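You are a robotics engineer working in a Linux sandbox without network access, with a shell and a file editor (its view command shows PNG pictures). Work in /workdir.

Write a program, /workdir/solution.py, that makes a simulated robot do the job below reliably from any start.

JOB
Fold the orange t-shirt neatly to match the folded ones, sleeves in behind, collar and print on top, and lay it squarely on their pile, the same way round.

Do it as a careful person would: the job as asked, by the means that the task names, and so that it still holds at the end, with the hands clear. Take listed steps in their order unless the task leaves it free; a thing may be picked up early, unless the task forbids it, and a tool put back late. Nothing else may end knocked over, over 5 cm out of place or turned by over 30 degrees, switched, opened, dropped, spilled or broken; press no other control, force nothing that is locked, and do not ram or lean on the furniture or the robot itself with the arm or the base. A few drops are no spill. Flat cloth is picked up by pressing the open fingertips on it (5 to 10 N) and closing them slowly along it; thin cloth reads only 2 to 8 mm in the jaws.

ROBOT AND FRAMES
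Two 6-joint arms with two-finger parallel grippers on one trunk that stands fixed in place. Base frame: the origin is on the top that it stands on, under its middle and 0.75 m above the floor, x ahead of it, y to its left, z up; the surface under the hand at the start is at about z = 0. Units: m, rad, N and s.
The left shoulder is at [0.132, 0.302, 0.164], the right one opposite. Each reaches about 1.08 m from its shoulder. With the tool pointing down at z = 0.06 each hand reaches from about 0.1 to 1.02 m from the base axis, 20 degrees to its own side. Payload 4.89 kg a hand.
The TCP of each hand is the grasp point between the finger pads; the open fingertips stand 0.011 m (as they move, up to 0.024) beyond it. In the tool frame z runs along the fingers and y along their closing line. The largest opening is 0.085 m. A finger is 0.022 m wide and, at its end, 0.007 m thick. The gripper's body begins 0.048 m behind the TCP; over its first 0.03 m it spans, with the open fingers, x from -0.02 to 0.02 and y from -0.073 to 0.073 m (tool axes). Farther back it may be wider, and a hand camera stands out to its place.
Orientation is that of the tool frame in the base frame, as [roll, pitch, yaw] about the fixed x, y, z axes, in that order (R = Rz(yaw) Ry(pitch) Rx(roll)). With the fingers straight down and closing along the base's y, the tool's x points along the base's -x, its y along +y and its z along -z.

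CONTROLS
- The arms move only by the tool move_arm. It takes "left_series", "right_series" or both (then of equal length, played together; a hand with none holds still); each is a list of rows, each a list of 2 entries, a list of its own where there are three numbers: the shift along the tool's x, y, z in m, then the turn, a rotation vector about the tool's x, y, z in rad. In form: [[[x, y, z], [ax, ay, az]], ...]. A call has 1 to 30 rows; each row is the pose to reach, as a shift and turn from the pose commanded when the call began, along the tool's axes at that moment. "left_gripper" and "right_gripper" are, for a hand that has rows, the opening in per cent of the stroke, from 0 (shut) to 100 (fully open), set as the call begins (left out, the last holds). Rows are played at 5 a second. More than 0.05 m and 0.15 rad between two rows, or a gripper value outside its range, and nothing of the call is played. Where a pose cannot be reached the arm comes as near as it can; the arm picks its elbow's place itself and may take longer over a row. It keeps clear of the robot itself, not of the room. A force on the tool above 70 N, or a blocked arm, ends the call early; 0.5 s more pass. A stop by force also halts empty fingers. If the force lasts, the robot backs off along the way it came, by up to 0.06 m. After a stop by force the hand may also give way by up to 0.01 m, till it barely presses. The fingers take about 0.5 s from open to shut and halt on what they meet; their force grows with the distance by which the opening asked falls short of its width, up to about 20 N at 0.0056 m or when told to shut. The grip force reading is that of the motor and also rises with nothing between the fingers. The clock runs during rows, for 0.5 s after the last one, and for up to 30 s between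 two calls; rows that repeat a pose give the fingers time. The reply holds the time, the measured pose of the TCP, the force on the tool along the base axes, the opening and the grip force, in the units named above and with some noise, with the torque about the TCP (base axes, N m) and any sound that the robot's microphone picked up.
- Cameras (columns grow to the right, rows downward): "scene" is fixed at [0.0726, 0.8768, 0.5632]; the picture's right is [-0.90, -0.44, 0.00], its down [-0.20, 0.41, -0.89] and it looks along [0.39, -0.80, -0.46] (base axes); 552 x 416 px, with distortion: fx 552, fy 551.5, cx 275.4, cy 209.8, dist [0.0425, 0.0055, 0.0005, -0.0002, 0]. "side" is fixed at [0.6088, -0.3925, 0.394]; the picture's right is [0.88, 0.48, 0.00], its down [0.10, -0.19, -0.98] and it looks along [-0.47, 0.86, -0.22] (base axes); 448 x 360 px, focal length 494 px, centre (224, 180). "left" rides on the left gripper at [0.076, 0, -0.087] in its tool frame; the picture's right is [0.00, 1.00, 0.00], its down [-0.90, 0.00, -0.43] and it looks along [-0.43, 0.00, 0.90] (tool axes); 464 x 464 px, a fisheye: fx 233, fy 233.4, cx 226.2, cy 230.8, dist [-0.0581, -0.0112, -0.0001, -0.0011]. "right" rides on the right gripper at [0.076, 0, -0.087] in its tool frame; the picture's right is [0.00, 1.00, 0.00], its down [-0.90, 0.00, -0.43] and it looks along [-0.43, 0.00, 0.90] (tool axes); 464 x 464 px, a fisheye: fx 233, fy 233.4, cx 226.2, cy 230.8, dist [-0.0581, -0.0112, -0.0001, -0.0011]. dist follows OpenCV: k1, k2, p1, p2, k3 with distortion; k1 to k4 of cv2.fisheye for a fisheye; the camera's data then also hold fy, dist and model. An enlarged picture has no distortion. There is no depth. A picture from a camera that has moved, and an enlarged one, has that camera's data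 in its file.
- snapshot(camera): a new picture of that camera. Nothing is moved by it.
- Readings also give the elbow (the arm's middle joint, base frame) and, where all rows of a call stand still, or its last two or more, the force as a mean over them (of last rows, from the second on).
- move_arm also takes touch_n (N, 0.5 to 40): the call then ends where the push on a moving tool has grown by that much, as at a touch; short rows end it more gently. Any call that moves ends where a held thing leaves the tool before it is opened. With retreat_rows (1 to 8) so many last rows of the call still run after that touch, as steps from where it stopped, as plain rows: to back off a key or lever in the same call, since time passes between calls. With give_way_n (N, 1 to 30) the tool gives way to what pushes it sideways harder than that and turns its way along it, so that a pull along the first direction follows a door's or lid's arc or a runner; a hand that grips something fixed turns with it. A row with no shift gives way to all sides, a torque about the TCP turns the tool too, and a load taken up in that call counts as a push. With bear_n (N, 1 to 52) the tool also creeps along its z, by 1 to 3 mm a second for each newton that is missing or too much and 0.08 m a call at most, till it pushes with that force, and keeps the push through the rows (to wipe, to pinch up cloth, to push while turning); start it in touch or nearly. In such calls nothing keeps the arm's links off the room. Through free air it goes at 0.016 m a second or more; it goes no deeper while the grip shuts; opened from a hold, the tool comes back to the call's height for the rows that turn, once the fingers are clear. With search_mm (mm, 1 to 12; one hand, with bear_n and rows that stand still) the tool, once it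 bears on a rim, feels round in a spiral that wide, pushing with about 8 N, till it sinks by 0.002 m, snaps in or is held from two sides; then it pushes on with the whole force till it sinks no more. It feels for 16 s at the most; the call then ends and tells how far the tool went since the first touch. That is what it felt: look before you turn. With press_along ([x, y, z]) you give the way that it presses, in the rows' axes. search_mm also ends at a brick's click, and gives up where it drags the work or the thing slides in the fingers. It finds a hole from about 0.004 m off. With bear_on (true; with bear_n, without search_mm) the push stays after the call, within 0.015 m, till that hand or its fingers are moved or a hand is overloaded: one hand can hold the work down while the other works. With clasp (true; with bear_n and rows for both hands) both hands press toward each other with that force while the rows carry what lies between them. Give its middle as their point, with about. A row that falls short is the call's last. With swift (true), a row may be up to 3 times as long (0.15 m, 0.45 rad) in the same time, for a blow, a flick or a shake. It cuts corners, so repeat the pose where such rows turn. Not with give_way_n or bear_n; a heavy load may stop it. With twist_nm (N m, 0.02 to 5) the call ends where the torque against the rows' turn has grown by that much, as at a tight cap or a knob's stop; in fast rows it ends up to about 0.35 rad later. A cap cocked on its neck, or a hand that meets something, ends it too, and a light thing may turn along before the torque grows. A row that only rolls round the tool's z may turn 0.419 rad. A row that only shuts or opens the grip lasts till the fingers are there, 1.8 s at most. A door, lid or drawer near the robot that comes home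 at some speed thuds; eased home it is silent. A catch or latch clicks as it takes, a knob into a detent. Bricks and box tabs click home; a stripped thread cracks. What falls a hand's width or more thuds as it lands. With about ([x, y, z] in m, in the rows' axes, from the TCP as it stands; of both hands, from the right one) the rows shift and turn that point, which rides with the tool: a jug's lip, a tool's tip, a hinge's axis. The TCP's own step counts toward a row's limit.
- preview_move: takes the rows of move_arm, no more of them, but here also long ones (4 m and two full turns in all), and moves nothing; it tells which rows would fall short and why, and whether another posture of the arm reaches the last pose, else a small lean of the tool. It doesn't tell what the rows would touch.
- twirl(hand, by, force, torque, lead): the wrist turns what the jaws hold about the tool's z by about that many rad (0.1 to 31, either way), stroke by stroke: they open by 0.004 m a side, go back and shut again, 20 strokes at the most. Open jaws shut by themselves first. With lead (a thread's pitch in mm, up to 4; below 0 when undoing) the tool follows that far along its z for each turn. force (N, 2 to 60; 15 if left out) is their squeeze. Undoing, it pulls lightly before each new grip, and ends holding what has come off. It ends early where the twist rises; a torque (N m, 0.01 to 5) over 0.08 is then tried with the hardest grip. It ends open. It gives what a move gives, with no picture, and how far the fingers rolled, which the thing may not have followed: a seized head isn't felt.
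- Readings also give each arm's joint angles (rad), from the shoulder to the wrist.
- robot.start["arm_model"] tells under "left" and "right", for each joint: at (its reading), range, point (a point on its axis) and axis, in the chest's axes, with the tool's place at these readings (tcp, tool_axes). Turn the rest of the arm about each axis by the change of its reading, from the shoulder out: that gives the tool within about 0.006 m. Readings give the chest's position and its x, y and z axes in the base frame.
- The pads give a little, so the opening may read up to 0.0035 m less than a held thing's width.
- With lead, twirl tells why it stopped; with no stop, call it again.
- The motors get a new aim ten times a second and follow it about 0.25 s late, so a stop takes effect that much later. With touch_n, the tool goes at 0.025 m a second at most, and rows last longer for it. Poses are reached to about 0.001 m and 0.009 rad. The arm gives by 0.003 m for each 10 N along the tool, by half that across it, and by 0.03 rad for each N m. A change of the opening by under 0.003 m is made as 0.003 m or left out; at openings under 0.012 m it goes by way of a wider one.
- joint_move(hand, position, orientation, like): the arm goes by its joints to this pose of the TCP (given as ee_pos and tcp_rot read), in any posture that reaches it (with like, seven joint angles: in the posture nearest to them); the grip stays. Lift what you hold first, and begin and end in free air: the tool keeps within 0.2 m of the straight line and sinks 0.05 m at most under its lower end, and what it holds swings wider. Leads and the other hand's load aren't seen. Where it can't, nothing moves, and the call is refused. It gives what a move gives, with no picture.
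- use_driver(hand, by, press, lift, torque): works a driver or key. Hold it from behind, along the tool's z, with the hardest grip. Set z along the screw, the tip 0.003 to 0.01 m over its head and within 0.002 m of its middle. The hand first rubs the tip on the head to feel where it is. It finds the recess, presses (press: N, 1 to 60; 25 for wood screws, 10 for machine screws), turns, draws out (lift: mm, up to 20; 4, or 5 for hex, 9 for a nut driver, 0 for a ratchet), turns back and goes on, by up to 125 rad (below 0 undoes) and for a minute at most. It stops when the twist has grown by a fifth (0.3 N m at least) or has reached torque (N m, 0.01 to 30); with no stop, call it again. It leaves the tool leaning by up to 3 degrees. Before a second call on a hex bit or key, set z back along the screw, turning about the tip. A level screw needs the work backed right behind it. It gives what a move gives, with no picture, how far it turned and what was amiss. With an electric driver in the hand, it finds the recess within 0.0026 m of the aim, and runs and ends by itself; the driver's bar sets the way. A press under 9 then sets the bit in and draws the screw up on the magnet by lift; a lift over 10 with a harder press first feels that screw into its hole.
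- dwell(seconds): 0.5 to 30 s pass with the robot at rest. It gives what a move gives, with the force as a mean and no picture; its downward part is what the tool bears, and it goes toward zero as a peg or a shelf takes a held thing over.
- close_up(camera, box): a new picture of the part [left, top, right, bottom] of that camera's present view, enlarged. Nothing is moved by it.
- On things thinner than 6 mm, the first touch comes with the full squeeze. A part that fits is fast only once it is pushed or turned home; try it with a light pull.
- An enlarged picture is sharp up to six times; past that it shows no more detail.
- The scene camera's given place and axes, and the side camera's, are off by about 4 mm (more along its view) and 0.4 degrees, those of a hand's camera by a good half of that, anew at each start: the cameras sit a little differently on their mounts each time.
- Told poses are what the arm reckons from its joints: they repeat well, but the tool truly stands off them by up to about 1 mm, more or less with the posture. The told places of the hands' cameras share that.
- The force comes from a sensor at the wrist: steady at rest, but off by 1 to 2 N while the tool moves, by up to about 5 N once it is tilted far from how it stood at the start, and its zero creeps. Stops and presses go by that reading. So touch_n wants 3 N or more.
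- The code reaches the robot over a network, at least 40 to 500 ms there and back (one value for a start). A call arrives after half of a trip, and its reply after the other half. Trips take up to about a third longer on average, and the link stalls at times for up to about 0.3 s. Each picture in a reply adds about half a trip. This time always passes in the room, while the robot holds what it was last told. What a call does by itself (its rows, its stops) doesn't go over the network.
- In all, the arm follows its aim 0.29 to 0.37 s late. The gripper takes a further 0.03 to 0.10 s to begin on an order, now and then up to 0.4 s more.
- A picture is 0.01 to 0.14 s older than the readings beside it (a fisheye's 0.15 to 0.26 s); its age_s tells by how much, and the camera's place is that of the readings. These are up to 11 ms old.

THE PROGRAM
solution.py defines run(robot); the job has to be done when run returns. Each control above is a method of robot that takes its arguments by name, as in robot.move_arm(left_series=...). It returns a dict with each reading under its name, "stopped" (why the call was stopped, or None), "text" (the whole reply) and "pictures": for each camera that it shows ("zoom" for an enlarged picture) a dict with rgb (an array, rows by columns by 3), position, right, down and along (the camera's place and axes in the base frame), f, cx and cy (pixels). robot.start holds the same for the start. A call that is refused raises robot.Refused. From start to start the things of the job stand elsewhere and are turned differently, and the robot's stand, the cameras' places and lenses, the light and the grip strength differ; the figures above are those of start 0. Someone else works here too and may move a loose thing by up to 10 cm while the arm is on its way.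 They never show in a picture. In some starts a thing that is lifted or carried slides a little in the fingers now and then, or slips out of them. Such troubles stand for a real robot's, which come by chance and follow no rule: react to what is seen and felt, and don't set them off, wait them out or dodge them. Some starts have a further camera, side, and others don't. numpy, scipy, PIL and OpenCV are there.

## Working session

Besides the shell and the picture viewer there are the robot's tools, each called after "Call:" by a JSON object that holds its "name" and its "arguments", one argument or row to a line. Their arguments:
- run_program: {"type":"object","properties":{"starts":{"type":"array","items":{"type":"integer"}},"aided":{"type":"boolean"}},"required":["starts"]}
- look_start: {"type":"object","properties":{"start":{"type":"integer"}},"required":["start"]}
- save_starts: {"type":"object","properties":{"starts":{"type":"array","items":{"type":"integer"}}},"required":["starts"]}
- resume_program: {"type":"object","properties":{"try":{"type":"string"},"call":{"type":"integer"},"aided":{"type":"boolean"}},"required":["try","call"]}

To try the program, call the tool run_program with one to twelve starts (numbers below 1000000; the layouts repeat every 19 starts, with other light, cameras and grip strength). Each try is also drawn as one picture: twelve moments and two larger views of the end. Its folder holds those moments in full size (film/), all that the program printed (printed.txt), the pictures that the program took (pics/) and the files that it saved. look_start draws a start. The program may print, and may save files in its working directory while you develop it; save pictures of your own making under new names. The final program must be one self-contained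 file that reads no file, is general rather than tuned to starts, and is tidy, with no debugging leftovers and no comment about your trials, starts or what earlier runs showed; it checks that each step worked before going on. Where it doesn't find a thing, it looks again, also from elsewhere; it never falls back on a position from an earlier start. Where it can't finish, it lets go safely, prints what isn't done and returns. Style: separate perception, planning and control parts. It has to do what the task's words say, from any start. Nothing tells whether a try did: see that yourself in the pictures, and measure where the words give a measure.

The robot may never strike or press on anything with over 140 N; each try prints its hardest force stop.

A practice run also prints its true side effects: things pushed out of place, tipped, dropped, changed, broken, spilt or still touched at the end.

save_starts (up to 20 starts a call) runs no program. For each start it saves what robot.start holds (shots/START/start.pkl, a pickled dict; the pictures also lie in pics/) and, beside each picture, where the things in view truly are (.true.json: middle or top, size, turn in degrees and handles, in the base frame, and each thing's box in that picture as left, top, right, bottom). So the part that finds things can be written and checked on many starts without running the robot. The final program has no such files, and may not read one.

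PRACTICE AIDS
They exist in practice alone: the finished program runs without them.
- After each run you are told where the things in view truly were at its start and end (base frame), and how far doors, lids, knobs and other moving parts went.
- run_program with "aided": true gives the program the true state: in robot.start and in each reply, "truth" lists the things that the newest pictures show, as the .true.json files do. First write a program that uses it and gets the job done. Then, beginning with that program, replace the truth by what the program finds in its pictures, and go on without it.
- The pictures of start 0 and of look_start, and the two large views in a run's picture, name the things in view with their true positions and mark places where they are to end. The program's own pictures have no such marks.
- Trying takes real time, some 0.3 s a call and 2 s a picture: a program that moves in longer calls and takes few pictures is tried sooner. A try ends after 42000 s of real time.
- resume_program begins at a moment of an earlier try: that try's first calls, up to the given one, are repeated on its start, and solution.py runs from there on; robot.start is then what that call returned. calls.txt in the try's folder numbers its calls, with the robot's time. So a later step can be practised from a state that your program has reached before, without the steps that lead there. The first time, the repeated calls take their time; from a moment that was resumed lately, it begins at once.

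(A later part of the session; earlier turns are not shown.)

```bash
cd /workdir; cat src/2_planning.py
```

```text
# ======================================================================================================
# Planning
# ======================================================================================================

LEAST_GAP, WANTED_GAP, CRAMPED = 0.006, 0.04, 8.0
ROW_SHIFT, ROW_TURN = 0.046, 0.145
PINCH_HEIGHT, TRAVEL_HEIGHT, CLEAR_HEIGHT, STANDBY_HEIGHT = 0.026, 0.115, 0.18, 0.42
LEANS = 0.1 * np.array([pair for pair in itertools.product(range(-5, 6), repeat=2) if np.hypot(*pair) < 5.2])
TRAILER, HANDOVER = 0.135, 0.33


@dataclass
class Room:
    """The table, the pile and a map of the distance from other things."""

    table: Table
    pile: Packet
    clutter: np.ndarray

    def free(self, points):
        """How far these places on the table are from the robot's feet and from other things."""
        post = [post_gap(np.insert(points, 2, z, axis=-1)) for z in (0.0, 0.095)]
        feet = [length(points - SHOULDER[hand][:2]) - BALL_RADII[0] for hand in HANDS]
        return np.min(post + feet + [sample(self.clutter, points)], axis=0)

    def off_pile(self, points):
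        return box_distance(self.pile.frame.to_local(points), self.pile.size)


@dataclass
class Move:
    """What is to be done with the cloth. Each option has one track of poses for every place to be pinched, and
    costs by the reluctance more than the one before it. The openings are those for taking and for letting go."""

    options: list
    opening: float
    release: float
    reluctance: float = 0.5
    stretch: bool = False
    undo_on_slip: bool = False


@dataclass
class Carry:
    """A move given to the hands. Their paths run from above the cloth onto it, and end with two poses off it."""

    paths: dict
    standby: dict
    cost: float
    gap: float


def grid(along, across):
    return np.array(list(itertools.product(along, across)), float)


def around(place, margin):
    return place + grid((-margin, margin), (-margin, margin))


def search(cost, guesses, spread, rounds=7, count=150):
    """The cheapest of many candidates that are scattered ever more closely round the best ones so far."""
    random, best = np.random.default_rng(0), np.asarray(guesses, float)
    for scale in np.geomspace(1.0, 0.12, rounds):
        parents = best[random.integers(len(best), size=count)]
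        candidates = np.concatenate([best, parents + scale * np.asarray(spread) * random.normal(size=parents.shape)])
        costs = cost(candidates)
        best = candidates[np.argsort(costs)[:8]]
    return best[0], costs.min()


def subdivide(knots, rows=1):
    """Poses between these knots, at most so many rows of a call apart."""
    knots = np.asarray(knots, float)
    steps = np.diff(knots, axis=0)
    sizes = np.maximum(length(steps[..., :3]) / ROW_SHIFT, (np.abs(steps[..., 3]) + length(steps[..., 4:])) / ROW_TURN)
    counts = np.ceil(sizes.reshape(len(steps), -1).max(-1) / rows + 1e-9).astype(int)
    return np.concatenate([knots[:1]] + [np.linspace(a, b, n + 1)[1:] for a, b, n in zip(knots, knots[1:], counts)])


def lifted(pose, height):
    return np.array([*pose[:2], max(pose[2], height), *pose[3:]])


# ---------------------------------------- Room for the arms -------------------------------------------

def crowding(gap):
    return 300 * shortfall(gap, WANTED_GAP) ** 2 + 1e4 * shortfall(gap, WANTED_GAP / 2) ** 2


def arm_gap(hand, poses, table):
    """An arm's balls, and its least gap to the post, the window, its own links and its joints' limits."""
    balls, slack = arm_balls(hand, poses)
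    arm = balls[..., ARM_BALLS, :]
    around = np.minimum(post_gap(arm) - BERTH_RADII[ARM_BALLS], table.window_gap(arm) - BALL_RADII[ARM_BALLS]).min(-1)
    own = ball_gap(balls[..., WRIST_BALLS, :], BERTH_RADII[WRIST_BALLS] + 0.007, balls[..., NEAR_BALLS, :], BERTH_RADII[NEAR_BALLS])
    return balls, np.min([slack, around, own], axis=0)


def arms_apart(balls, other_balls):
    return ball_gap(balls, BERTH_RADII, other_balls, BERTH_RADII)


def both_gaps(poses, table):
    """The gaps of each arm and between them, for poses whose last axis but one runs over the hands."""
    (left, left_gap), (right, right_gap) = (arm_gap(hand, poses[..., i, :], table) for i, hand in enumerate(HANDS))
    return np.array([left_gap, right_gap, arms_apart(left, right)])


def waypoints(hand, first, last):
    """Pairs of poses between two others: on the straight line or round the shoulder, setting out early or late."""
    shares = np.array([(1 / 3, 2 / 3), (0, 0), (0, 0.5), (0.5, 1), (1, 1)])
    straight, ends = first + shares[..., None] * (last - first), np.array([first[:2], last[:2]])
    swings, reaches = (np.interp(shares, (0, 1), values) for values in (swing_to(hand, ends), length(ends - SHOULDER[hand][:2])))
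    return [*straight, *np.dstack([SHOULDER[hand][:2] + reaches[..., None] * unit(swings), straight[..., 2:]])]


def plan_transit(start, goal, table):
    """Paths for both empty hands that stay above the cloth and clear of everything, or None."""
    start, goal = (np.array([poses[hand] for hand in HANDS]) for poses in (start, {**start, **goal}))
    first = np.array([lifted(pose, TRAVEL_HEIGHT) for pose in start])

    def cost(between):
        knots = np.insert(between, [0, 2], [first, goal], axis=1)
        poses = np.concatenate([np.linspace(knots[:, i], knots[:, i + 1], 15, axis=1)[:, 1:] for i in range(3)], axis=1)
        steps = np.diff(knots, axis=1)
        way = (length(steps[..., :3]) + 0.25 * length(steps[..., 3:])).sum((1, 2))
        awkward = 100 * shortfall(between[..., 2], TRAVEL_HEIGHT) + 10 * shortfall(0.6, length(between[..., 4:]))
        return crowding(both_gaps(poses, table)).sum((0, 2)) + 0.5 * way + awkward.sum((1, 2))

    guesses = [np.stack(pair, axis=1) for pair in itertools.product(*map(waypoints, HANDS, first, goal))]
    wanted, between = min(both_gaps(np.array([start, goal]), table).min(), WANTED_GAP) - 0.012, []
    for spread in (0.0, 0.5, 1.0, 1.5):
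        if spread:
            between = search(cost, guesses, spread * np.array([0.08, 0.08, 0.08, 0.3, 0.15, 0.15]), count=60)[0]
            guesses = [between, *guesses[::7]]
        rows = subdivide([start, first, *between, goal])
        if both_gaps(rows, table).min() > wanted:
            break
    paths = dict(zip(HANDS, rows.swapaxes(0, 1)))
    for hand, path in paths.items():
        off_window = (table.window_gap(arm_balls(hand, path)[0]) - BALL_RADII)[:, ARM_BALLS].min(-1)
        if off_window.min() < min(off_window[0] - 0.005, 0.0):
            return None
    return paths


def plan_retreat(poses, table):
    """Poses near the present ones in which both arms have more room."""
    now = np.array([poses[hand] for hand in HANDS])

    def cost(shifts):
        return (crowding(both_gaps(now + shifts, table) - 0.02).sum(0) + 100 * (shifts ** 2).sum((1, 2))
                + 100 * shortfall(shifts[..., 2], 0.0).sum(1))

    return dict(zip(HANDS, now + search(cost, [0 * now], (0.02, 0.02, 0.02, 0, 0, 0), rounds=4, count=60)[0]))


def camera_of(poses):
    axes = tool_axes(poses)
    return poses[..., :3] + axes @ CAMERA_PLACE, axes


def plan_standby(hand, pose, other_poses, table, watched=None):
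    """A pose for the idle hand, out of the other's way and out of its sight of the watched points, and its cost."""
    other_balls = arm_balls(OTHER[hand], other_poses)[0]

    def cost(poses):
        balls, gap = arm_gap(hand, poses, table)
        apart = arms_apart(balls[:, None], other_balls).min(-1) - 0.03
        beside = length(poses[:, None, :2] - other_poses[:, :2]).min(-1)
        total = crowding(gap - 0.01) + crowding(apart) + 10 * shortfall(beside, 0.28) ** 2
        if watched is not None:
            total += 10 * hidden(camera_of(other_poses)[0], watched, balls, BALL_RADII + 0.01).mean(-1)
        astray = shortfall(table.inside(poses[:, :2]), -0.15) + shortfall(poses[:, 0], 0.1)
        return total + 5 * astray + 0.2 * length(poses[:, :2] - pose[:2]) + 0.05 * np.abs(poses[:, 3] - pose[3])

    guesses = [(*pose[:2], STANDBY_HEIGHT, pose[3], 0, 0)] + [
        (*(SHOULDER[hand][:2] + reach * unit(swing)), STANDBY_HEIGHT, pose[3] + follow * (swing - swing_to(hand, pose)), 0, 0)
        for swing in SIDE[hand] * np.linspace(-3.6, 1.2, 13) for reach in (0.3, 0.45) for follow in (0, 1)]
    return search(cost, guesses, (0.08, 0.08, 0, 0.6, 0, 0), rounds=4, count=60)


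def plan_view(places, poses, table, tried=()):
    """The hand that sees all these places best, and poses for it and the other. Tried poses are avoided."""
    points, middle = np.insert(places, 2, 0.0, axis=-1), (places.min(0) + places.max(0)) / 2

    def cost(hand, views):
        (camera, axes), (balls, gap) = camera_of(views), arm_gap(hand, views, table)
        rays = (points - camera[:, None]) @ axes
        off_axis = np.arccos(rays @ CAMERA_AXIS / length(rays) / length(CAMERA_AXIS))
        cut_off = shortfall(FIELD_OF_VIEW - 0.07, off_axis) + shortfall(0.5, np.arctan2(-rays[..., 0], rays[..., 2]))
        behind = hidden(camera, points, balls[:, :WRIST_BALLS.start], BALL_RADII[:WRIST_BALLS.start] + 0.008)
        behind |= hidden(camera, points, POST_BALLS[::2, :3], POST_BALLS[::2, 3] + 0.008)
        slant = length(camera[:, :2] - middle) / camera[:, 2]
        way = length(views[:, :3] - poses[hand][:3]) + 0.25 * np.abs(views[:, 3] - poses[hand][3])
        repeated = sum(shortfall(length(views[:, :2] - pose[:2]), 0.15) for pose in tried)
        return (crowding(gap - 0.01) + 8 * cut_off.max(-1) + 6 * behind.mean(-1) + 3 * slant ** 2 + 8 * repeated
                + 3 * (camera[:, 2] - 0.4) ** 2 + 10 * shortfall(views[:, 2], 0.26) + 0.15 * way
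                + 0.4 * (views[:, 4:] ** 2).sum(-1))

    choices = []
    for hand in HANDS:
        yaws = swing_to(hand, middle) + np.linspace(-2.4, 2.4, 13)
        guesses = [(*(middle + CAMERA_PLACE[0] * unit(yaw)), 0.38, yaw, 0, 0) for yaw in yaws]
        view, total = search(lambda views: cost(hand, views), guesses, (0.06, 0.06, 0.05, 0.3, 0.15, 0.15), count=200)
        standby, more = plan_standby(OTHER[hand], poses[OTHER[hand]], view[None], table, points)
        choices.append((total + more, hand, {hand: view, OTHER[hand]: standby}))
    return min(choices)[1:]


class Leaning:
    """The ways in which a hand may lean about its fingertips along a track. At the pinch both have to touch."""

    def __init__(self, hand, track, table, pinch=None):
        self.poses = np.repeat(track[:, None], len(LEANS), axis=1)
        leans = turned(LEANS, track[:, None, 3])
        self.poses[..., :2] += CLOSED_TIPS * leans
        self.poses[..., 4:] += leans
        self.balls, self.gaps = arm_gap(hand, self.poses, table)
        self.costs = crowding(self.gaps) + 2 * (LEANS ** 2).sum(-1) + 10 * shortfall(0.65, length(self.poses[..., 4:]))
        if pinch is None:
            self.costs[0, LEANS.any(-1)] = np.inf
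        else:
            self.costs[pinch] += np.where(LEANS[:, 1] == 0, 3 * LEANS[:, 0] ** 2, np.inf)

    def best(self, other_balls=None):
        """The cheapest run of leans beside the other arm: its poses, balls, cost and least gap."""
        apart = np.ones_like(self.gaps) if other_balls is None else arms_apart(self.balls, other_balls[:, None])
        costs, changes = self.costs + crowding(apart), 3 * ((LEANS[:, None] - LEANS) ** 2).sum(-1)
        totals = [costs[0]]
        for cost in costs[1:]:
            totals.append(cost + (totals[-1] + changes).min(-1))
        picks = [np.argmin(totals[-1])]
        for total in totals[-2::-1]:
            picks.insert(0, np.argmin(total + changes[picks[0]]))
        run = np.arange(len(picks)), picks
        return self.poses[run], self.balls[run], totals[-1].min(), min(self.gaps[run].min(), apart[run].min())


def lean_together(leanings):
    """A carry by one hand or by two that lean in turn to make room for each other."""
    runs = {hand: leaning.best() for hand, leaning in leanings.items()}
    if len(runs) == 2 and arms_apart(runs["left"][1], runs["right"][1]).min() < WANTED_GAP:
        for hand in HANDS * 2:
            runs[hand] = leanings[hand].best(runs[OTHER[hand]][1])
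    paths, _, costs, gaps = zip(*runs.values())
    return Carry(dict(zip(runs, paths)), {}, sum(costs), min(gaps))


def with_leaving(track):
    """A track with two more poses that draw the opened fingers forward and up out of the cloth."""
    last = track[-1]
    forward = unit(heading(last - track[-2]))
    out = last + (*(0.02 * forward), 0.04, 0, 0, 0)
    return np.vstack([track, out, lifted(out, out[2] + 0.06) * (1, 1, 1, 1, 0.5, 0.5)])


def carries_of(tracks, table):
    """Every way to share these tracks among the hands and to turn the hands on them."""
    leanings = {}
    for (index, track), hand in itertools.product(enumerate(tracks), HANDS):
        track = with_leaving(np.vstack([track[0] + (0, 0, 0.09, 0, 0, 0), track]))
        roll = np.mean(swing_to(hand, track) - track[:, 3]) / np.pi
        turns = [(0, 0, 0, np.pi * halves, 0, 0) for halves in (np.floor(roll), np.floor(roll) + 1)]
        leanings[index, hand] = [Leaning(hand, track + turn, table, pinch=1) for turn in turns]
    return [lean_together(dict(zip(hands, choice))) for hands in itertools.permutations(HANDS, len(tracks))
            for choice in itertools.product(*(leanings[key] for key in enumerate(hands)))]


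def best_carry(move, poses, table):
    """The option, the hands and their turns with which a move has the most room."""
    carries = []
    for rank, tracks in enumerate(move.options):
        for carry in carries_of(tracks, table):
            turning = sum(abs(path[0, 3] - poses[hand][3]) for hand, path in carry.paths.items())
            carry.cost += move.reluctance * rank + 0.03 * turning + (np.inf if carry.gap < LEAST_GAP else 0.0)
            carries.append(carry)
        if min(carry.cost for carry in carries) < move.reluctance * (rank + 1) + 1:
            break
    return min(carries, key=lambda carry: carry.cost)


def plan_carry(moves, poses, table):
    """The first of these moves that has ample room, or else the least cramped one, and its carry."""
    choices = []
    for move in moves:
        choices.append((move, best_carry(move, poses, table)))
        if choices[-1][1].cost < CRAMPED:
            break
    move, carry = min(choices, key=lambda choice: choice[1].cost)
    if carry.cost == np.inf:
        raise Trouble("the arms have no room to handle the shirt where it lies")
    for hand in set(HANDS) - set(carry.paths):
        carry.standby[hand] = plan_standby(hand, poses[hand], carry.paths[OTHER[hand]], table)[0]
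    return move, carry


def narrowed(paths, apart, table):
    """These paths of both hands, drawn together wherever they are farther apart than given."""
    middle, half = (paths["left"] + paths["right"]) / 2, (paths["left"] - paths["right"]) / 2
    half[:, :2] *= np.minimum(apart / 2 / length(half[:, :2]), 1.0)[:, None]
    return lean_together({hand: Leaning(hand, middle + SIDE[hand] * half, table) for hand in HANDS}).paths


# ---------------------------------------- What the cloth is to do -------------------------------------

def plan_lane(room):
    """Where the shirt is to be spread: a frame at its hem, pointing to its collar and on toward the pile."""
    pile = room.pile.frame
    entry = pile.to_base((0.25, 0.0))

    def cost(lanes):
        def at(along, across):
            return lanes[:, None, :2] + turned(grid(along, across), lanes[:, None, 2])

        swept = np.hstack([at(np.linspace(0.0, 0.37, 7), np.linspace(-0.21, 0.21, 7)), at((0.44,), np.linspace(-0.14, 0.14, 5))])
        spans = np.hstack([length(at((0.0, 0.2, 0.42), (0.0,)) - SHOULDER[hand][:2]) for hand in HANDS])
        margins = (room.table.inside(at((0.0, 0.4), (-HEM_HALF, HEM_HALF))),
                   room.table.inside(at((0.27, 0.38), (-SLEEVE_END, SLEEVE_END)), sill=0.06),
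                   room.free(swept) + 0.01, room.off_pile(swept), spans - 0.2, 0.84 - spans)
        least = np.array([margin.min(-1) for margin in margins])
        cramped = (400 * shortfall(least, 0.05) ** 2 + 5000 * shortfall(least, 0.015) ** 2).sum(0)
        onward = heading(entry - at((0.215,), (0.0,))[:, 0])
        bends = wrap(onward - lanes[:, 2]) ** 2 + wrap(pile.angle + np.pi - onward) ** 2
        return cramped + 0.4 * bends - 2.5 * np.minimum(np.abs(np.cos(lanes[:, 2])), 0.6)

    def folding_cost(lane):
        moves = [plan_half_fold(grid((0.42,), (SHOULDER_PINCH, -SHOULDER_PINCH)), lane)] + [
            plan_side_fold([(0.012, side * HEM_HALF), (SLEEVE_MIDDLE, side * SLEEVE_END)], lane, side, room.table) for side in (1, -1)]
        return sum(min(carry.cost for tracks in move.options[:2] for carry in carries_of(tracks, room.table)) for move in moves)

    places = grid(np.arange(0.1, 0.75, 0.03), np.arange(-0.5, 0.5, 0.03))
    found = [search(cost, np.insert(places, 2, angle, axis=1), (0.02, 0.02, 0.03)) for angle in np.radians(np.arange(-180, 180, 10))]
    lanes = [(total, Frame(lane[:2], lane[2])) for lane, total in sorted(found, key=lambda pair: pair[1])[:8]]
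    return min(lanes, key=lambda pair: pair[0] + 0.6 * folding_cost(pair[1]))[1]


def plan_draw_out(heap, lane):
    """Lift the heap by its middle and drag it along the lane, with the side of its cuff to the right."""
    middle, cuff = find_cuff(heap)
    turn = wrap(lane.angle - cuff + 0.84)
    way = [lane.pose(along, 0.0, z, QUARTER) for along, z in ((0.11, 0.36), (0.1, 0.29), (0.38, 0.06))]
    yaws = lane.angle + QUARTER - np.array([turn, turn - np.copysign(2 * np.pi, turn)])
    return Move([[subdivide([(*middle, 0.09, yaw, 0, 0), (*middle, 0.22, yaw, 0, 0), *way], rows=2)] for yaw in yaws], STROKE, 0.07)


def pair_tracks(left, right, lane, way, yaw):
    """Tracks for two pinches that are lifted and then carried abreast in the lane. Each knot of the way has
    the place of their middle, along and across, their height and their distance from it."""
    start, half = Frame((left + right) / 2, heading(right - left) + QUARTER), length(right - left) / 2
    angle = start.angle + wrap(lane.angle - start.angle)
    knots = [(*start.to_base((along, 0.0)), z, start.angle, half, 0) for along, z in ((0.0, PINCH_HEIGHT), (0.03, 0.11))]
    knots += [(*lane.to_base((along, across)), z, angle, apart, 0) for along, across, z, apart in way]
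    x, y, z, angle, half, zero = subdivide(knots, rows=2).T
    return [np.stack([x - side * half * np.sin(angle), y + side * half * np.cos(angle), z, angle + yaw, zero, zero], -1)
            for side in (1, -1)]


def plan_corner_lift(cloth, side, lane):
    """Lift the cloth by the two corners on the side that points this way, stretch it, and drag it along the lane
    so that its other face is up."""
    corners = [cloth.farthest(side + turn) for turn in (-QUARTER / 2, QUARTER / 2)]
    left, right = (corner + 0.018 * unit(heading(cloth.centre - corner)) for corner in corners)
    way = ((0.12, 0.48, length(right - left) / 2 + 0.015), (0.12, 0.48, 0.21), (0.0, 0.46, 0.21), (0.02, 0.41, 0.21),
           (0.22, 0.2, 0.19), (0.36, 0.06, 0.15))
    ways = [[(along, skew * (0.26 - along), z, half) for along, z, half in way] for skew in (0.0, 0.25, -0.25)]
    return Move([pair_tracks(left, right, lane, way, QUARTER) for way in ways], 0.05, 0.04, stretch=True)


def plan_hem_lift(hem, lane):
    """Lift the shirt by the ends of its hem till it hangs free, and lay it down along the lane."""
    frame, half = Frame(hem.mean(0), heading(hem[1] - hem[0]) + QUARTER), length(hem[1] - hem[0]) / 2
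    left, right = frame.to_base(grid((0.008,), (half - 0.018, 0.018 - half)))
    way = [(0.3, 0.42, 0.018), (0.37, 0.57, 0.018), *[(0.43, 0.56, 0.018)] * 4, (0.42, 0.44, 0.018), (0.048, 0.06, 0.018),
           (0.008, 0.032, 0.028)]
    way = [(along, 0.0, z, HEM_HALF - inset) for along, z, inset in way]
    return Move([pair_tracks(left, right, lane, way, 0.0)], 0.04, 0.03)


def plan_spreading(cloth, frame, lane):
    """Moves that may bring the shirt nearer to lying flat and face down in the lane, the most promising first.
    The frame is given where it lies nearly flat."""
    if cloth.span < HEAP_SPAN:
        return [plan_draw_out(cloth, lane)]
    hem, moves = find_hem(cloth) if frame is None else hem_corners(cloth, frame), []
    if hem is not None and np.cos(heading(hem[1] - hem[0]) + QUARTER - lane.angle) > -0.35:
        moves = [plan_hem_lift(hem, lane)]
        if frame is not None and is_face_up(cloth, frame):
            crosswise = {side: Frame(lane.to_base((0.21, 0.19 * side)), lane.angle - side * QUARTER) for side in (1, -1)}
            moves = [plan_corner_lift(cloth, frame.angle + side * QUARTER, way) for side, way in crosswise.items()]
    moves += [plan_corner_lift(cloth, lane.angle + np.pi + turn, lane) for turn in (0.0, 0.7, -0.7)]
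    return moves + [plan_draw_out(cloth, lane)]


def turn_choices(turns, count):
    """The ways to turn so many hands by these angles, the slightest first."""
    return sorted(itertools.product(turns, repeat=count), key=length)


def fold_track(first, last, yaw, rise, landing, rows):
    """An arc from one place to another on which the wrist comes to lead the fingers."""
    turn = np.linspace(0, np.pi, rows + 1)[:, None]
    share = (1 - np.cos(turn)) / 2
    z = PINCH_HEIGHT + share * (landing - PINCH_HEIGHT) + rise * np.sin(turn)
    return np.hstack([first + share * (last - first), z, yaw + 0 * z, 0.47 * turn / np.pi * unit(heading(last - first))])


def plan_side_fold(edges, frame, side, table):
    """Fold one side over its fold line by these places on its edge, given in the shirt's frame. Fingers that are
    turned to close across the flap gather it up, so they take it less far."""
    def track(edge, turn):
        first = table.drawn_in(frame.to_base(np.subtract(edge, (0.0, 0.011 * side))), 0.016)
        along, across = frame.to_local(first)
        flap = max(side * across - FOLD_LINE, 0.01)
        last = frame.to_base((along, side * (FOLD_LINE - flap + min(0.05 * np.sin(turn) ** 2, flap))))
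        return fold_track(first, last, frame.angle + turn, 0.8 * max(flap, 0.02), 0.036, 10)

    choices = turn_choices((0.0, -0.4, 0.4, QUARTER), len(edges))
    return Move([[track(edge, turn) for edge, turn in zip(edges, turns)] for turns in choices], 0.035, 0.03)


def plan_half_fold(shoulders, frame):
    """Bring the shoulders, given in the shirt's frame, over onto the hem. The outer fingertips are tipped down to
    the table, and the hands may be turned toward the corners."""
    def track(along, across, turn):
        side = np.sign(across)
        first, last = frame.to_base([(along - 0.012, across), (BODY_LENGTH + 0.007 - along, across + 0.006 * side)])
        poses = fold_track(first, last, frame.angle + QUARTER + side * turn, 0.09, 0.048, 18)
        poses[:, 4:] += np.outer(np.linspace(0.12, 0.0, len(poses)), unit(frame.angle + side * turn))
        return poses

    choices = turn_choices((0.0, 0.4, -0.35, 0.8), 2)
    options = [[track(*shoulder, turn) for shoulder, turn in zip(shoulders, turns)] for turns in choices]
    return Move(options, 0.04, 0.06, reluctance=0.25, undo_on_slip=True)


def tow_course(packet, room):
    """Places and headings for a hand that draws the packet by its fold onto the pile. The packet follows like a
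    trailer and skids sideways as little as it can. On a short way it lags, so it is steered further round."""
    pile = room.pile
    first, start = packet.frame.angle + np.pi, packet.frame.to_base((0.008 - packet.size[0] / 2, 0.0))
    turn, goal = wrap(pile.frame.angle - packet.frame.angle), pile.frame.to_base((0.02 - pile.size[0] / 2, 0.0))
    direct = length(goal - start)
    last = first + turn * np.interp(direct, (0.3, 0.45), (1.14, 1.02))
    shares, body = np.linspace(0, 1, 31), grid((-0.02, -0.11, -0.21), (-0.09, 0.09))

    def course(numbers):
        angles = np.interp(shares, np.linspace(0, 1, len(numbers) + 1), [first, *numbers[1:], last])
        rolled = np.cumsum(unit((angles[1:] + angles[:-1]) / 2), axis=0) * numbers[0] / (len(shares) - 1)
        places = start + np.vstack([(0, 0), rolled]) + TRAILER * (unit(angles) - unit(first))
        return places + np.outer(shares, goal - places[-1]), angles, goal - places[-1]

    def faults(numbers):
        places, angles, skid = course(numbers)
        outline, remaining = places[:, None] + turned(body, angles[:, None]), length(places - goal)
        lined_up = np.interp(remaining, (0.1, 0.22, 0.36), (1.0, 0.5, 0.0))
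        margins = (room.free(outline) - 0.015, room.table.inside(outline) - 0.01, room.free(places)[:, None] - 0.1,
                   room.off_pile(outline) * np.interp(remaining, (0.35, 0.45), (0.0, 1.0))[:, None])
        return np.concatenate([60 * skid, 2 * np.diff(angles) / np.sqrt(numbers[0]), [numbers[0]],
                               5 * lined_up * (angles - last), *(25 * shortfall(margin, 0.0).ravel() for margin in margins)])

    across = first + wrap(heading(pile.frame.to_base((0.3, 0.0)) - start) - first)
    guess = [direct, *np.interp(np.arange(1, 10), (0, 3, 6, 10), (first, across if direct > 0.45 else first, last, last))]
    limits = [0.5 * direct] + [-np.inf] * 9, [1.6 * direct] + [np.inf] * 9
    return course(optimize.least_squares(faults, guess, bounds=limits, max_nfev=60).x)[:2]


def plan_tow(packet, room):
    """Slide the packet along the table and up onto the pile. Where that is cramped for one hand, stop short of
    the pile for the other to take over."""
    places, angles = tow_course(packet, room)
    way = np.concatenate([[0], np.cumsum(length(np.diff(places, axis=0)))])
    options = []
    for end in [way[-1]] + [way[-1] - HANDOVER] * int(way[-1] > HANDOVER + 0.15):
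        steps = np.linspace(0, end, round(end / 0.03) + 1)
        x, y, yaw = (np.interp(steps, way, values) for values in (*places.T, angles + QUARTER))
        z = np.interp(way[-1] - steps, (0.0, 0.04, 0.12, 0.235, 0.32), (0.085, 0.105, 0.12, 0.115, 0.045))
        options.append([np.stack([x, y, np.minimum(z, PINCH_HEIGHT + 0.9 * steps), yaw, 0 * z, 0 * z], axis=-1)])
    return Move(options, 0.05, 0.05, reluctance=3.5)
```

```bash
cd /workdir; cat src/3_control.py
```

```text
# ======================================================================================================
# Control
# ======================================================================================================

EMPTY, WELL_FILLED, PINCH_FORCE, TAUT_FORCE = 0.0005, 0.0013, 6.0, 3.0
LOOKING_OPENING = 0.05
SLIPPED, TOUCHED = "left the tool", "as much as was asked"


def part(paths, rows):
    return {hand: path[rows] for hand, path in paths.items()}


def raised(poses, by):
    return {hand: pose + (0, 0, by, 0, 0, 0) for hand, pose in poses.items()}


class Arms:
    """Both arms and their grippers, moved through poses in the base frame."""

    def __init__(self, robot):
        self.robot, self.reading = robot, robot.start
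        self.poses = {hand: self.measured(hand) for hand in HANDS}

    def measured(self, hand):
        axes = Rotation.from_euler("xyz", self.reading[f"{hand}_tcp_rot"]).as_matrix()
        lean = np.arccos(np.clip(-axes[2, 2], -1, 1)) * unit(heading(-axes[:, 2]))
        upright = FINGERS_DOWN @ tool_axes(np.array([0, 0, 0, 0, *lean])).T @ axes
        joints = self.reading[f"{hand}_joint angles"]
        roughly = SIDE[hand] * (joints[6] - joints[0])
        return np.array([*self.reading[f"{hand}_ee_pos"], roughly + wrap(heading(-upright[:, 0]) - roughly), *lean])

    def opening(self, hand):
        return self.reading[f"{hand}_opening"]

    def push(self, hand):
        return self.reading[f"{hand}_force"][2]

    def view(self, hand, level):
        picture = self.robot.snapshot(camera=hand)["pictures"][hand]
        return View(picture, [arm_balls(arm, self.poses[arm], self.opening(arm))[0] for arm in HANDS], level)

    def play(self, paths, opening, manner):
        """One call through as many of these rows as it takes. Returns how many were played."""
        series = {}
        for hand, rows in paths.items():
            axes = tool_axes(self.poses[hand])
            turns = Rotation.from_matrix(axes.T @ tool_axes(rows)).as_rotvec()
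            series[hand] = np.stack([(rows[:, :3] - self.poses[hand][:3]) @ axes, turns], axis=1)
        jumps = np.max([length(np.diff(rows[:, 1], axis=0)) for rows in series.values()], axis=0) > 0.149
        count = min(1 + np.argmax([*jumps, True]), 30)
        call = {f"{hand}_series": rows[:count].tolist() for hand, rows in series.items()}
        if opening is not None:
            call |= {f"{hand}_gripper": 100 * opening / STROKE for hand in paths}
        self.reading = self.robot.move_arm(**call, **manner)
        measured = {hand: self.measured(hand) for hand in paths}
        if self.reading["stopped"]:
            count = 1 + np.argmin(sum(length(paths[hand][:count] - measured[hand]) for hand in paths))
        for hand, rows in paths.items():
            pose, error = rows[count - 1].copy(), measured[hand] - rows[count - 1]
            if self.reading["stopped"] or "bear_n" in manner or length(error[:3]) > 0.004:
                pose[:3] = measured[hand][:3]
            if length(error[3:]) > 0.02:
                pose[3:] = measured[hand][3:]
            self.poses[hand] = pose
        if self.reading["stopped"] and not any(reason in self.reading["stopped"] for reason in (SLIPPED, TOUCHED)):
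            raise Trouble("a hand was stopped on its way")
        return count

    def follow(self, paths, opening=None, **manner):
        """Moves the hands through their knots. Returns None, or what is left of the paths after a stop."""
        hands, knots = list(paths), np.stack([np.atleast_2d(path) for path in paths.values()], axis=1)
        while len(knots):
            knots = subdivide([[self.poses[hand] for hand in hands], *knots])[1:]
            count = self.play(dict(zip(hands, knots.swapaxes(0, 1))), opening, manner)
            if self.reading["stopped"]:
                return dict(zip(hands, knots[min(count, len(knots) - 1):].swapaxes(0, 1)))
            knots, opening = knots[count:], None
        return None

    def hold(self, hands, opening=None, **manner):
        self.follow({hand: self.poses[hand] for hand in hands}, opening, **manner)

    def travel(self, goal, table, opening):
        """Takes the empty hands to these poses and lets them come to rest. Returns whether they got there."""
        for attempt in range(3):
            if attempt:
                self.follow(plan_retreat(self.poses, table))
            paths = plan_transit(self.poses, goal, table) or {hand: [pose] for hand, pose in self.poses.items()}
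            self.follow({hand: [*path[1:], path[-1]] for hand, path in paths.items()}, opening)
            if all(length(self.poses[hand][:3] - pose[:3]) < 0.02 for hand, pose in goal.items()):
                return True
        return False

    def pinch(self, poses, opening, force):
        """Presses the open fingertips on flat cloth and closes them along it."""
        unloaded = {hand: self.push(hand) for hand in poses}
        heights = {hand: fingertip_reach(opening, length(pose[4:])) + 0.002 for hand, pose in poses.items()}
        self.follow({hand: [(*pose[:2], heights[hand] + above, *pose[3:]) for above in (0.012, 0.0)]
                     for hand, pose in poses.items()}, opening)
        light = [hand for hand in poses if self.push(hand) - unloaded[hand] < force / 2]
        if light:
            self.hold(light, bear_n=force)
        self.follow(raised({hand: self.poses[hand] for hand in poses}, 0.002), 0.0)

    def holding(self, hands):
        return [hand for hand in hands if EMPTY < self.opening(hand) < 0.03]

    def grasp(self, poses, opening):
        """Takes the cloth at these poses, a heap as it stands and flat cloth by pinching."""
        empty = poses
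        for attempt, enough in enumerate((WELL_FILLED, WELL_FILLED, EMPTY)):
            if attempt:
                self.follow(raised(empty, 0.02), opening)
            if min(pose[2] for pose in poses.values()) > 2 * PINCH_HEIGHT and attempt < 2:
                self.follow(raised(empty, -0.035 * attempt))
                self.hold(empty, 0.0)
            else:
                self.pinch(empty, min(opening, 0.05), PINCH_FORCE + 2 * attempt)
            empty = {hand: pose for hand, pose in poses.items() if self.opening(hand) < enough}
            if not empty:
                return
        self.hold(poses, opening)
        self.follow(raised(poses, 0.09))
        raise Missed("the fingers came up empty")

    def convey(self, paths, all_hands=False):
        """Carries the cloth along these paths for as long as one hand has it, or all hands where that is asked.
        Returns whether every hand has kept it."""
        rest, kept = self.follow(paths), True
        while rest is not None:
            if all_hands or not self.holding(paths):
                return False
            rest, kept = self.follow(rest), False
        return kept and len(self.holding(paths)) == len(paths)

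    def stretch(self, paths, table):
        """Lifts the cloth and draws the hands apart till it is taut. Returns the rest of the paths for that width."""
        apart = length((paths["left"] - paths["right"])[:, :2])
        top, widest = np.argmax(paths["left"][:, 2]), np.argmax(apart > apart.max() - 1e-6)
        if self.convey(part(paths, slice(top + 1))) and widest > top:
            self.follow(part(paths, slice(top + 1, widest + 1)), touch_n=TAUT_FORCE)
        taut = length((self.poses["left"] - self.poses["right"])[:2])
        return narrowed(part(paths, slice(max(top, widest), None)), max(taut - 0.02, 0.16), table)

    def carry(self, carry, move, table):
        """Takes the cloth, carries it and lets it go. Returns whether it stayed in the fingers."""
        self.grasp(part(carry.paths, 1), move.opening)
        paths = part(carry.paths, slice(2, None))
        if move.stretch:
            paths = self.stretch(paths, table)
        kept = self.convey(part(paths, slice(-2)), move.undo_on_slip)
        if move.undo_on_slip and not kept and self.holding(paths):
            hand, path = next(iter(carry.paths.items()))
            reached = np.argmin(length(path[1:-2, :3] - self.poses[hand][:3])) + 1
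            paths = {hand: with_leaving(np.vstack([self.poses[hand], path[max(reached - 1, 1):0:-1] + (0, 0, 0.004, 0, 0, 0)]))
                     for hand, path in carry.paths.items()}
            self.convey(part(paths, slice(-2)))
        if self.holding(paths):
            self.release(part(paths, slice(-2, None)), move.release)
        else:
            self.release({hand: lifted(self.poses[hand], CLEAR_HEIGHT) for hand in paths}, move.release)
        return kept

    def release(self, way_out, opening):
        self.hold(way_out, opening)
        self.follow(way_out)

    def let_go(self):
        """Lowers whatever the hands hold onto the table, opens them and lifts them clear."""
        holding = self.holding(HANDS)
        if holding:
            with contextlib.suppress(Trouble):
                self.follow({hand: self.poses[hand] * (1, 1, 0, 1, 1, 1) + (0, 0, 0.07, 0, 0, 0) for hand in holding})
        with contextlib.suppress(Trouble):
            self.release({hand: lifted(pose, CLEAR_HEIGHT) for hand, pose in self.poses.items()}, LOOKING_OPENING)


# ======================================================================================================
# The job
# ======================================================================================================

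LOOKOUTS = {"left": [(0.36, 0.36, 0.42, 0, 0, 0)], "right": [(0.3, 0.04, 0.42, 0, 0, 0)]}
LOOKOUT_BEHIND = {"right": [(0.22, -0.12, 0.45, 0, 0.09, 0), (0.1, -0.16, 0.46, 0, 0.26, 0)]}


class Job:
    """The steps of the job. Each looks first, and the next look checks what it did."""

    def __init__(self, robot):
        self.arms = Arms(robot)
        self.table = self.room = self.lane = self.shirt = None
        self.trust_next_look = False

    def look(self, places, level, tried=()):
        hand, poses = plan_view(places, self.arms.poses, self.table, tried)
        self.arms.travel(poses, self.table, LOOKING_OPENING)
        return self.arms.view(hand, level), poses[hand]

    def find(self, places, level, without=None):
        """The cloth nearest to these places. Where it is missing or partly hidden, it looks from elsewhere."""
        found, tried = [], []
        for _ in range(3):
            view, pose = self.look(places, level, tried)
            middle, tried = places.mean(0), tried + [pose]
            cloths = [cloth for cloth in find_cloths(view, self.table, without) if length(cloth.centre - middle) < 0.35]
            if not cloths:
                places = middle + 1.4 * (places - middle)
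                continue
            found.append(min(cloths, key=lambda cloth: length(cloth.centre - middle)))
            if found[-1].unseen < 0.02:
                break
            places = found[-1].surroundings(0.05)
        if not found:
            raise Trouble("the cloth is nowhere to be seen")
        return min(found, key=lambda cloth: cloth.unseen)

    def find_shirt(self, places, level=FLAT_LEVEL):
        self.shirt = self.find(places, level, self.room.pile)
        return self.shirt

    def find_pile(self):
        """Measures the pile anew, in case it has been shifted."""
        pile = self.room.pile
        for margin in (0.03, 0.1):
            seen = fit_packet(self.find(pile.corners(margin), PILE_LEVEL), pile.frame.angle)
            if seen is not None and length(seen.frame.origin - pile.frame.origin) < 0.15:
                self.room.pile = seen
                return

    def overview(self):
        views = []
        for lookouts in (LOOKOUTS, LOOKOUT_BEHIND):
            self.arms.follow({hand: knots + knots[-1:] for hand, knots in lookouts.items()}, STROKE)
            views += [self.arms.view(hand, 0.0) for hand in lookouts]
        return views

    def survey(self):
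        """Finds the table, the pile, the shirt and what else lies about, and picks the lane."""
        views = self.overview()
        self.table = find_table(views)
        glimpses = sorted((cloth for view in views for cloth in find_cloths(view, self.table)), key=lambda cloth: cloth.unseen)
        elsewhere = [place for place in 0.4 * unit(np.arange(8) * np.pi / 4) if self.table.inside(place) > 0]
        spots = [cloth.surroundings(0.02) for cloth in glimpses] + [around(place, 0.2) for place in elsewhere]
        pile, known = None, []
        for spot in spots:
            if (pile is None or self.shirt is None) and all(length(spot.mean(0) - cloth.centre) > 0.12 for cloth in known):
                with contextlib.suppress(Trouble):
                    known.append(self.find(spot, PILE_LEVEL))
                    packet = fit_packet(known[-1])
                    pile, self.shirt = pile or packet, self.shirt or (None if packet else known[-1])
        if pile is None or self.shirt is None:
            raise Trouble("the pile was not found" if pile is None else "the shirt was not found")
        self.room = Room(self.table, pile, distance_from(find_clutter(views, self.table, glimpses)))
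        self.lane = plan_lane(self.room)

    def perform(self, *moves):
        """Makes the first of these moves for which there is room, unless the shirt turns out to have been shifted.
        Returns whether the cloth stayed in the fingers, and where they let go."""
        move, carry = plan_carry(moves, self.arms.poses, self.table)
        if not self.arms.travel(part(carry.paths, 0) | carry.standby, self.table, move.opening):
            raise Missed("a hand could not get to its place")
        hand, path = next(iter(carry.paths.items()))
        if not self.trust_next_look and has_moved(self.shirt, self.arms.view(hand, self.shirt.level), self.table, path[1, :2]):
            self.trust_next_look = True
            raise Missed("the shirt was shifted")
        self.trust_next_look = False
        kept = self.arms.carry(carry, move, self.table)
        return kept, np.mean([self.arms.poses[hand][:2] for hand in carry.paths], axis=0)

    def spread(self):
        """Works the shirt till it lies flat and face down in the lane. Returns its frame."""
        whole_lane = self.lane.to_base(grid((-0.02, 0.15, 0.32), (-0.23, 0.23)).tolist() + [(0.46, -0.15), (0.46, 0.15)])
        for _ in range(8):
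            frame, misfit = find_lie(self.shirt, self.lane)
            if misfit < FLAT and lie_apart(frame, self.lane) < 0.08 and not is_face_up(self.shirt, frame):
                return frame
            try:
                kept, place = self.perform(*plan_spreading(self.shirt, frame if misfit < NEARLY_FLAT else None, self.lane))
                self.find_shirt(whole_lane if kept else around(place, 0.22))
            except Missed:
                self.find_shirt(self.shirt.surroundings(0.08), self.shirt.level)
        raise Trouble("the shirt could not be spread flat")

    def fold_sides(self, frame, folded):
        """Folds both sides and their sleeves onto the back, and whatever sticks out after that. Both folds go by
        the same middle line unless the shirt has shifted between them. Returns the shirt's frame."""
        misfit = 0.0
        for side in (1, -1, 1):
            for _ in range(3):
                edges = (overhangs if side in folded else side_edges)(self.shirt, frame, side)
                if not edges:
                    break
                with contextlib.suppress(Missed):
                    self.perform(plan_side_fold(edges, frame, side, self.table))
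                    folded = {*folded, side}
                seen, misfit = fit_shirt(self.find_shirt(self.shirt.surroundings(0.02)), frame, folded)
                if misfit < 0.03 and (len(folded) != 1 or lie_apart(seen, frame) > 0.025):
                    frame = seen
        if misfit > 0.03 or len(folded) < 2:
            raise Trouble("the sides could not be folded in")
        return frame

    def fold(self, frame):
        """Folds the sides in and then the upper half over the lower one. Returns the packet."""
        folded = set()
        for _ in range(3):
            frame, folded = self.fold_sides(frame, folded), {1, -1}
            places = self.shirt.surroundings(0.03)
            with contextlib.suppress(Missed):
                if self.perform(plan_half_fold(shoulder_edges(self.shirt, frame), frame))[0]:
                    places = frame.to_base(grid((-0.04, 0.26), (-0.12, 0.12)))
            packet = fit_packet(self.find_shirt(places, PACKET_LEVEL), frame.angle + np.pi)
            if packet is not None:
                return packet
            frame, misfit = fit_shirt(self.shirt, frame, folded)
            if misfit > 0.04:
                break
        raise Trouble("the shirt could not be folded in half")

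    def spread_and_fold(self):
        """Begins anew from the spreading where a fold has gone wrong."""
        for _ in range(2):
            with contextlib.suppress(Trouble):
                return self.fold(self.spread())
            self.arms.let_go()
            self.find_shirt(self.shirt.surroundings(0.05))
        return self.fold(self.spread())

    def stack(self, packet):
        """Draws the packet onto the pile, in as many stages as it takes."""
        self.find_pile()
        for _ in range(5):
            move, places, angle = plan_tow(packet, self.room), packet.corners(0.08), packet.frame.angle
            with contextlib.suppress(Missed):
                kept, place = self.perform(move)
                course = move.options[0][0]
                reached = course[np.argmin(length(course[:, :2] - place))]
                if kept and length(course[-1, :2] - place) < 0.06:
                    return
                angle = reached[3] + QUARTER
                places = around(reached[:2] + PACKET_SIZE[0] / 2 * unit(angle), 0.16)
            packet = fit_packet(self.find_shirt(places, PACKET_LEVEL), angle)
            if packet is None:
                raise Trouble("the folded shirt came apart on its way to the pile")
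        raise Trouble("the folded shirt could not be brought onto the pile")

    def check_stack(self):
        pile = self.room.pile
        top = fit_packet(self.find(pile.corners(0.04), STACKED_LEVEL), pile.frame.angle)
        if top is None or box_distance(pile.frame.to_local(top.corners()), pile.size).max() > 0.03:
            raise Trouble("the shirt does not lie squarely on the pile")


def run(robot):
    job = Job(robot)
    try:
        job.survey()
        job.stack(job.spread_and_fold())
        job.check_stack()
    except (Trouble, robot.Refused) as trouble:
        job.arms.let_go()
        print(f"Not done: {trouble}.")
```

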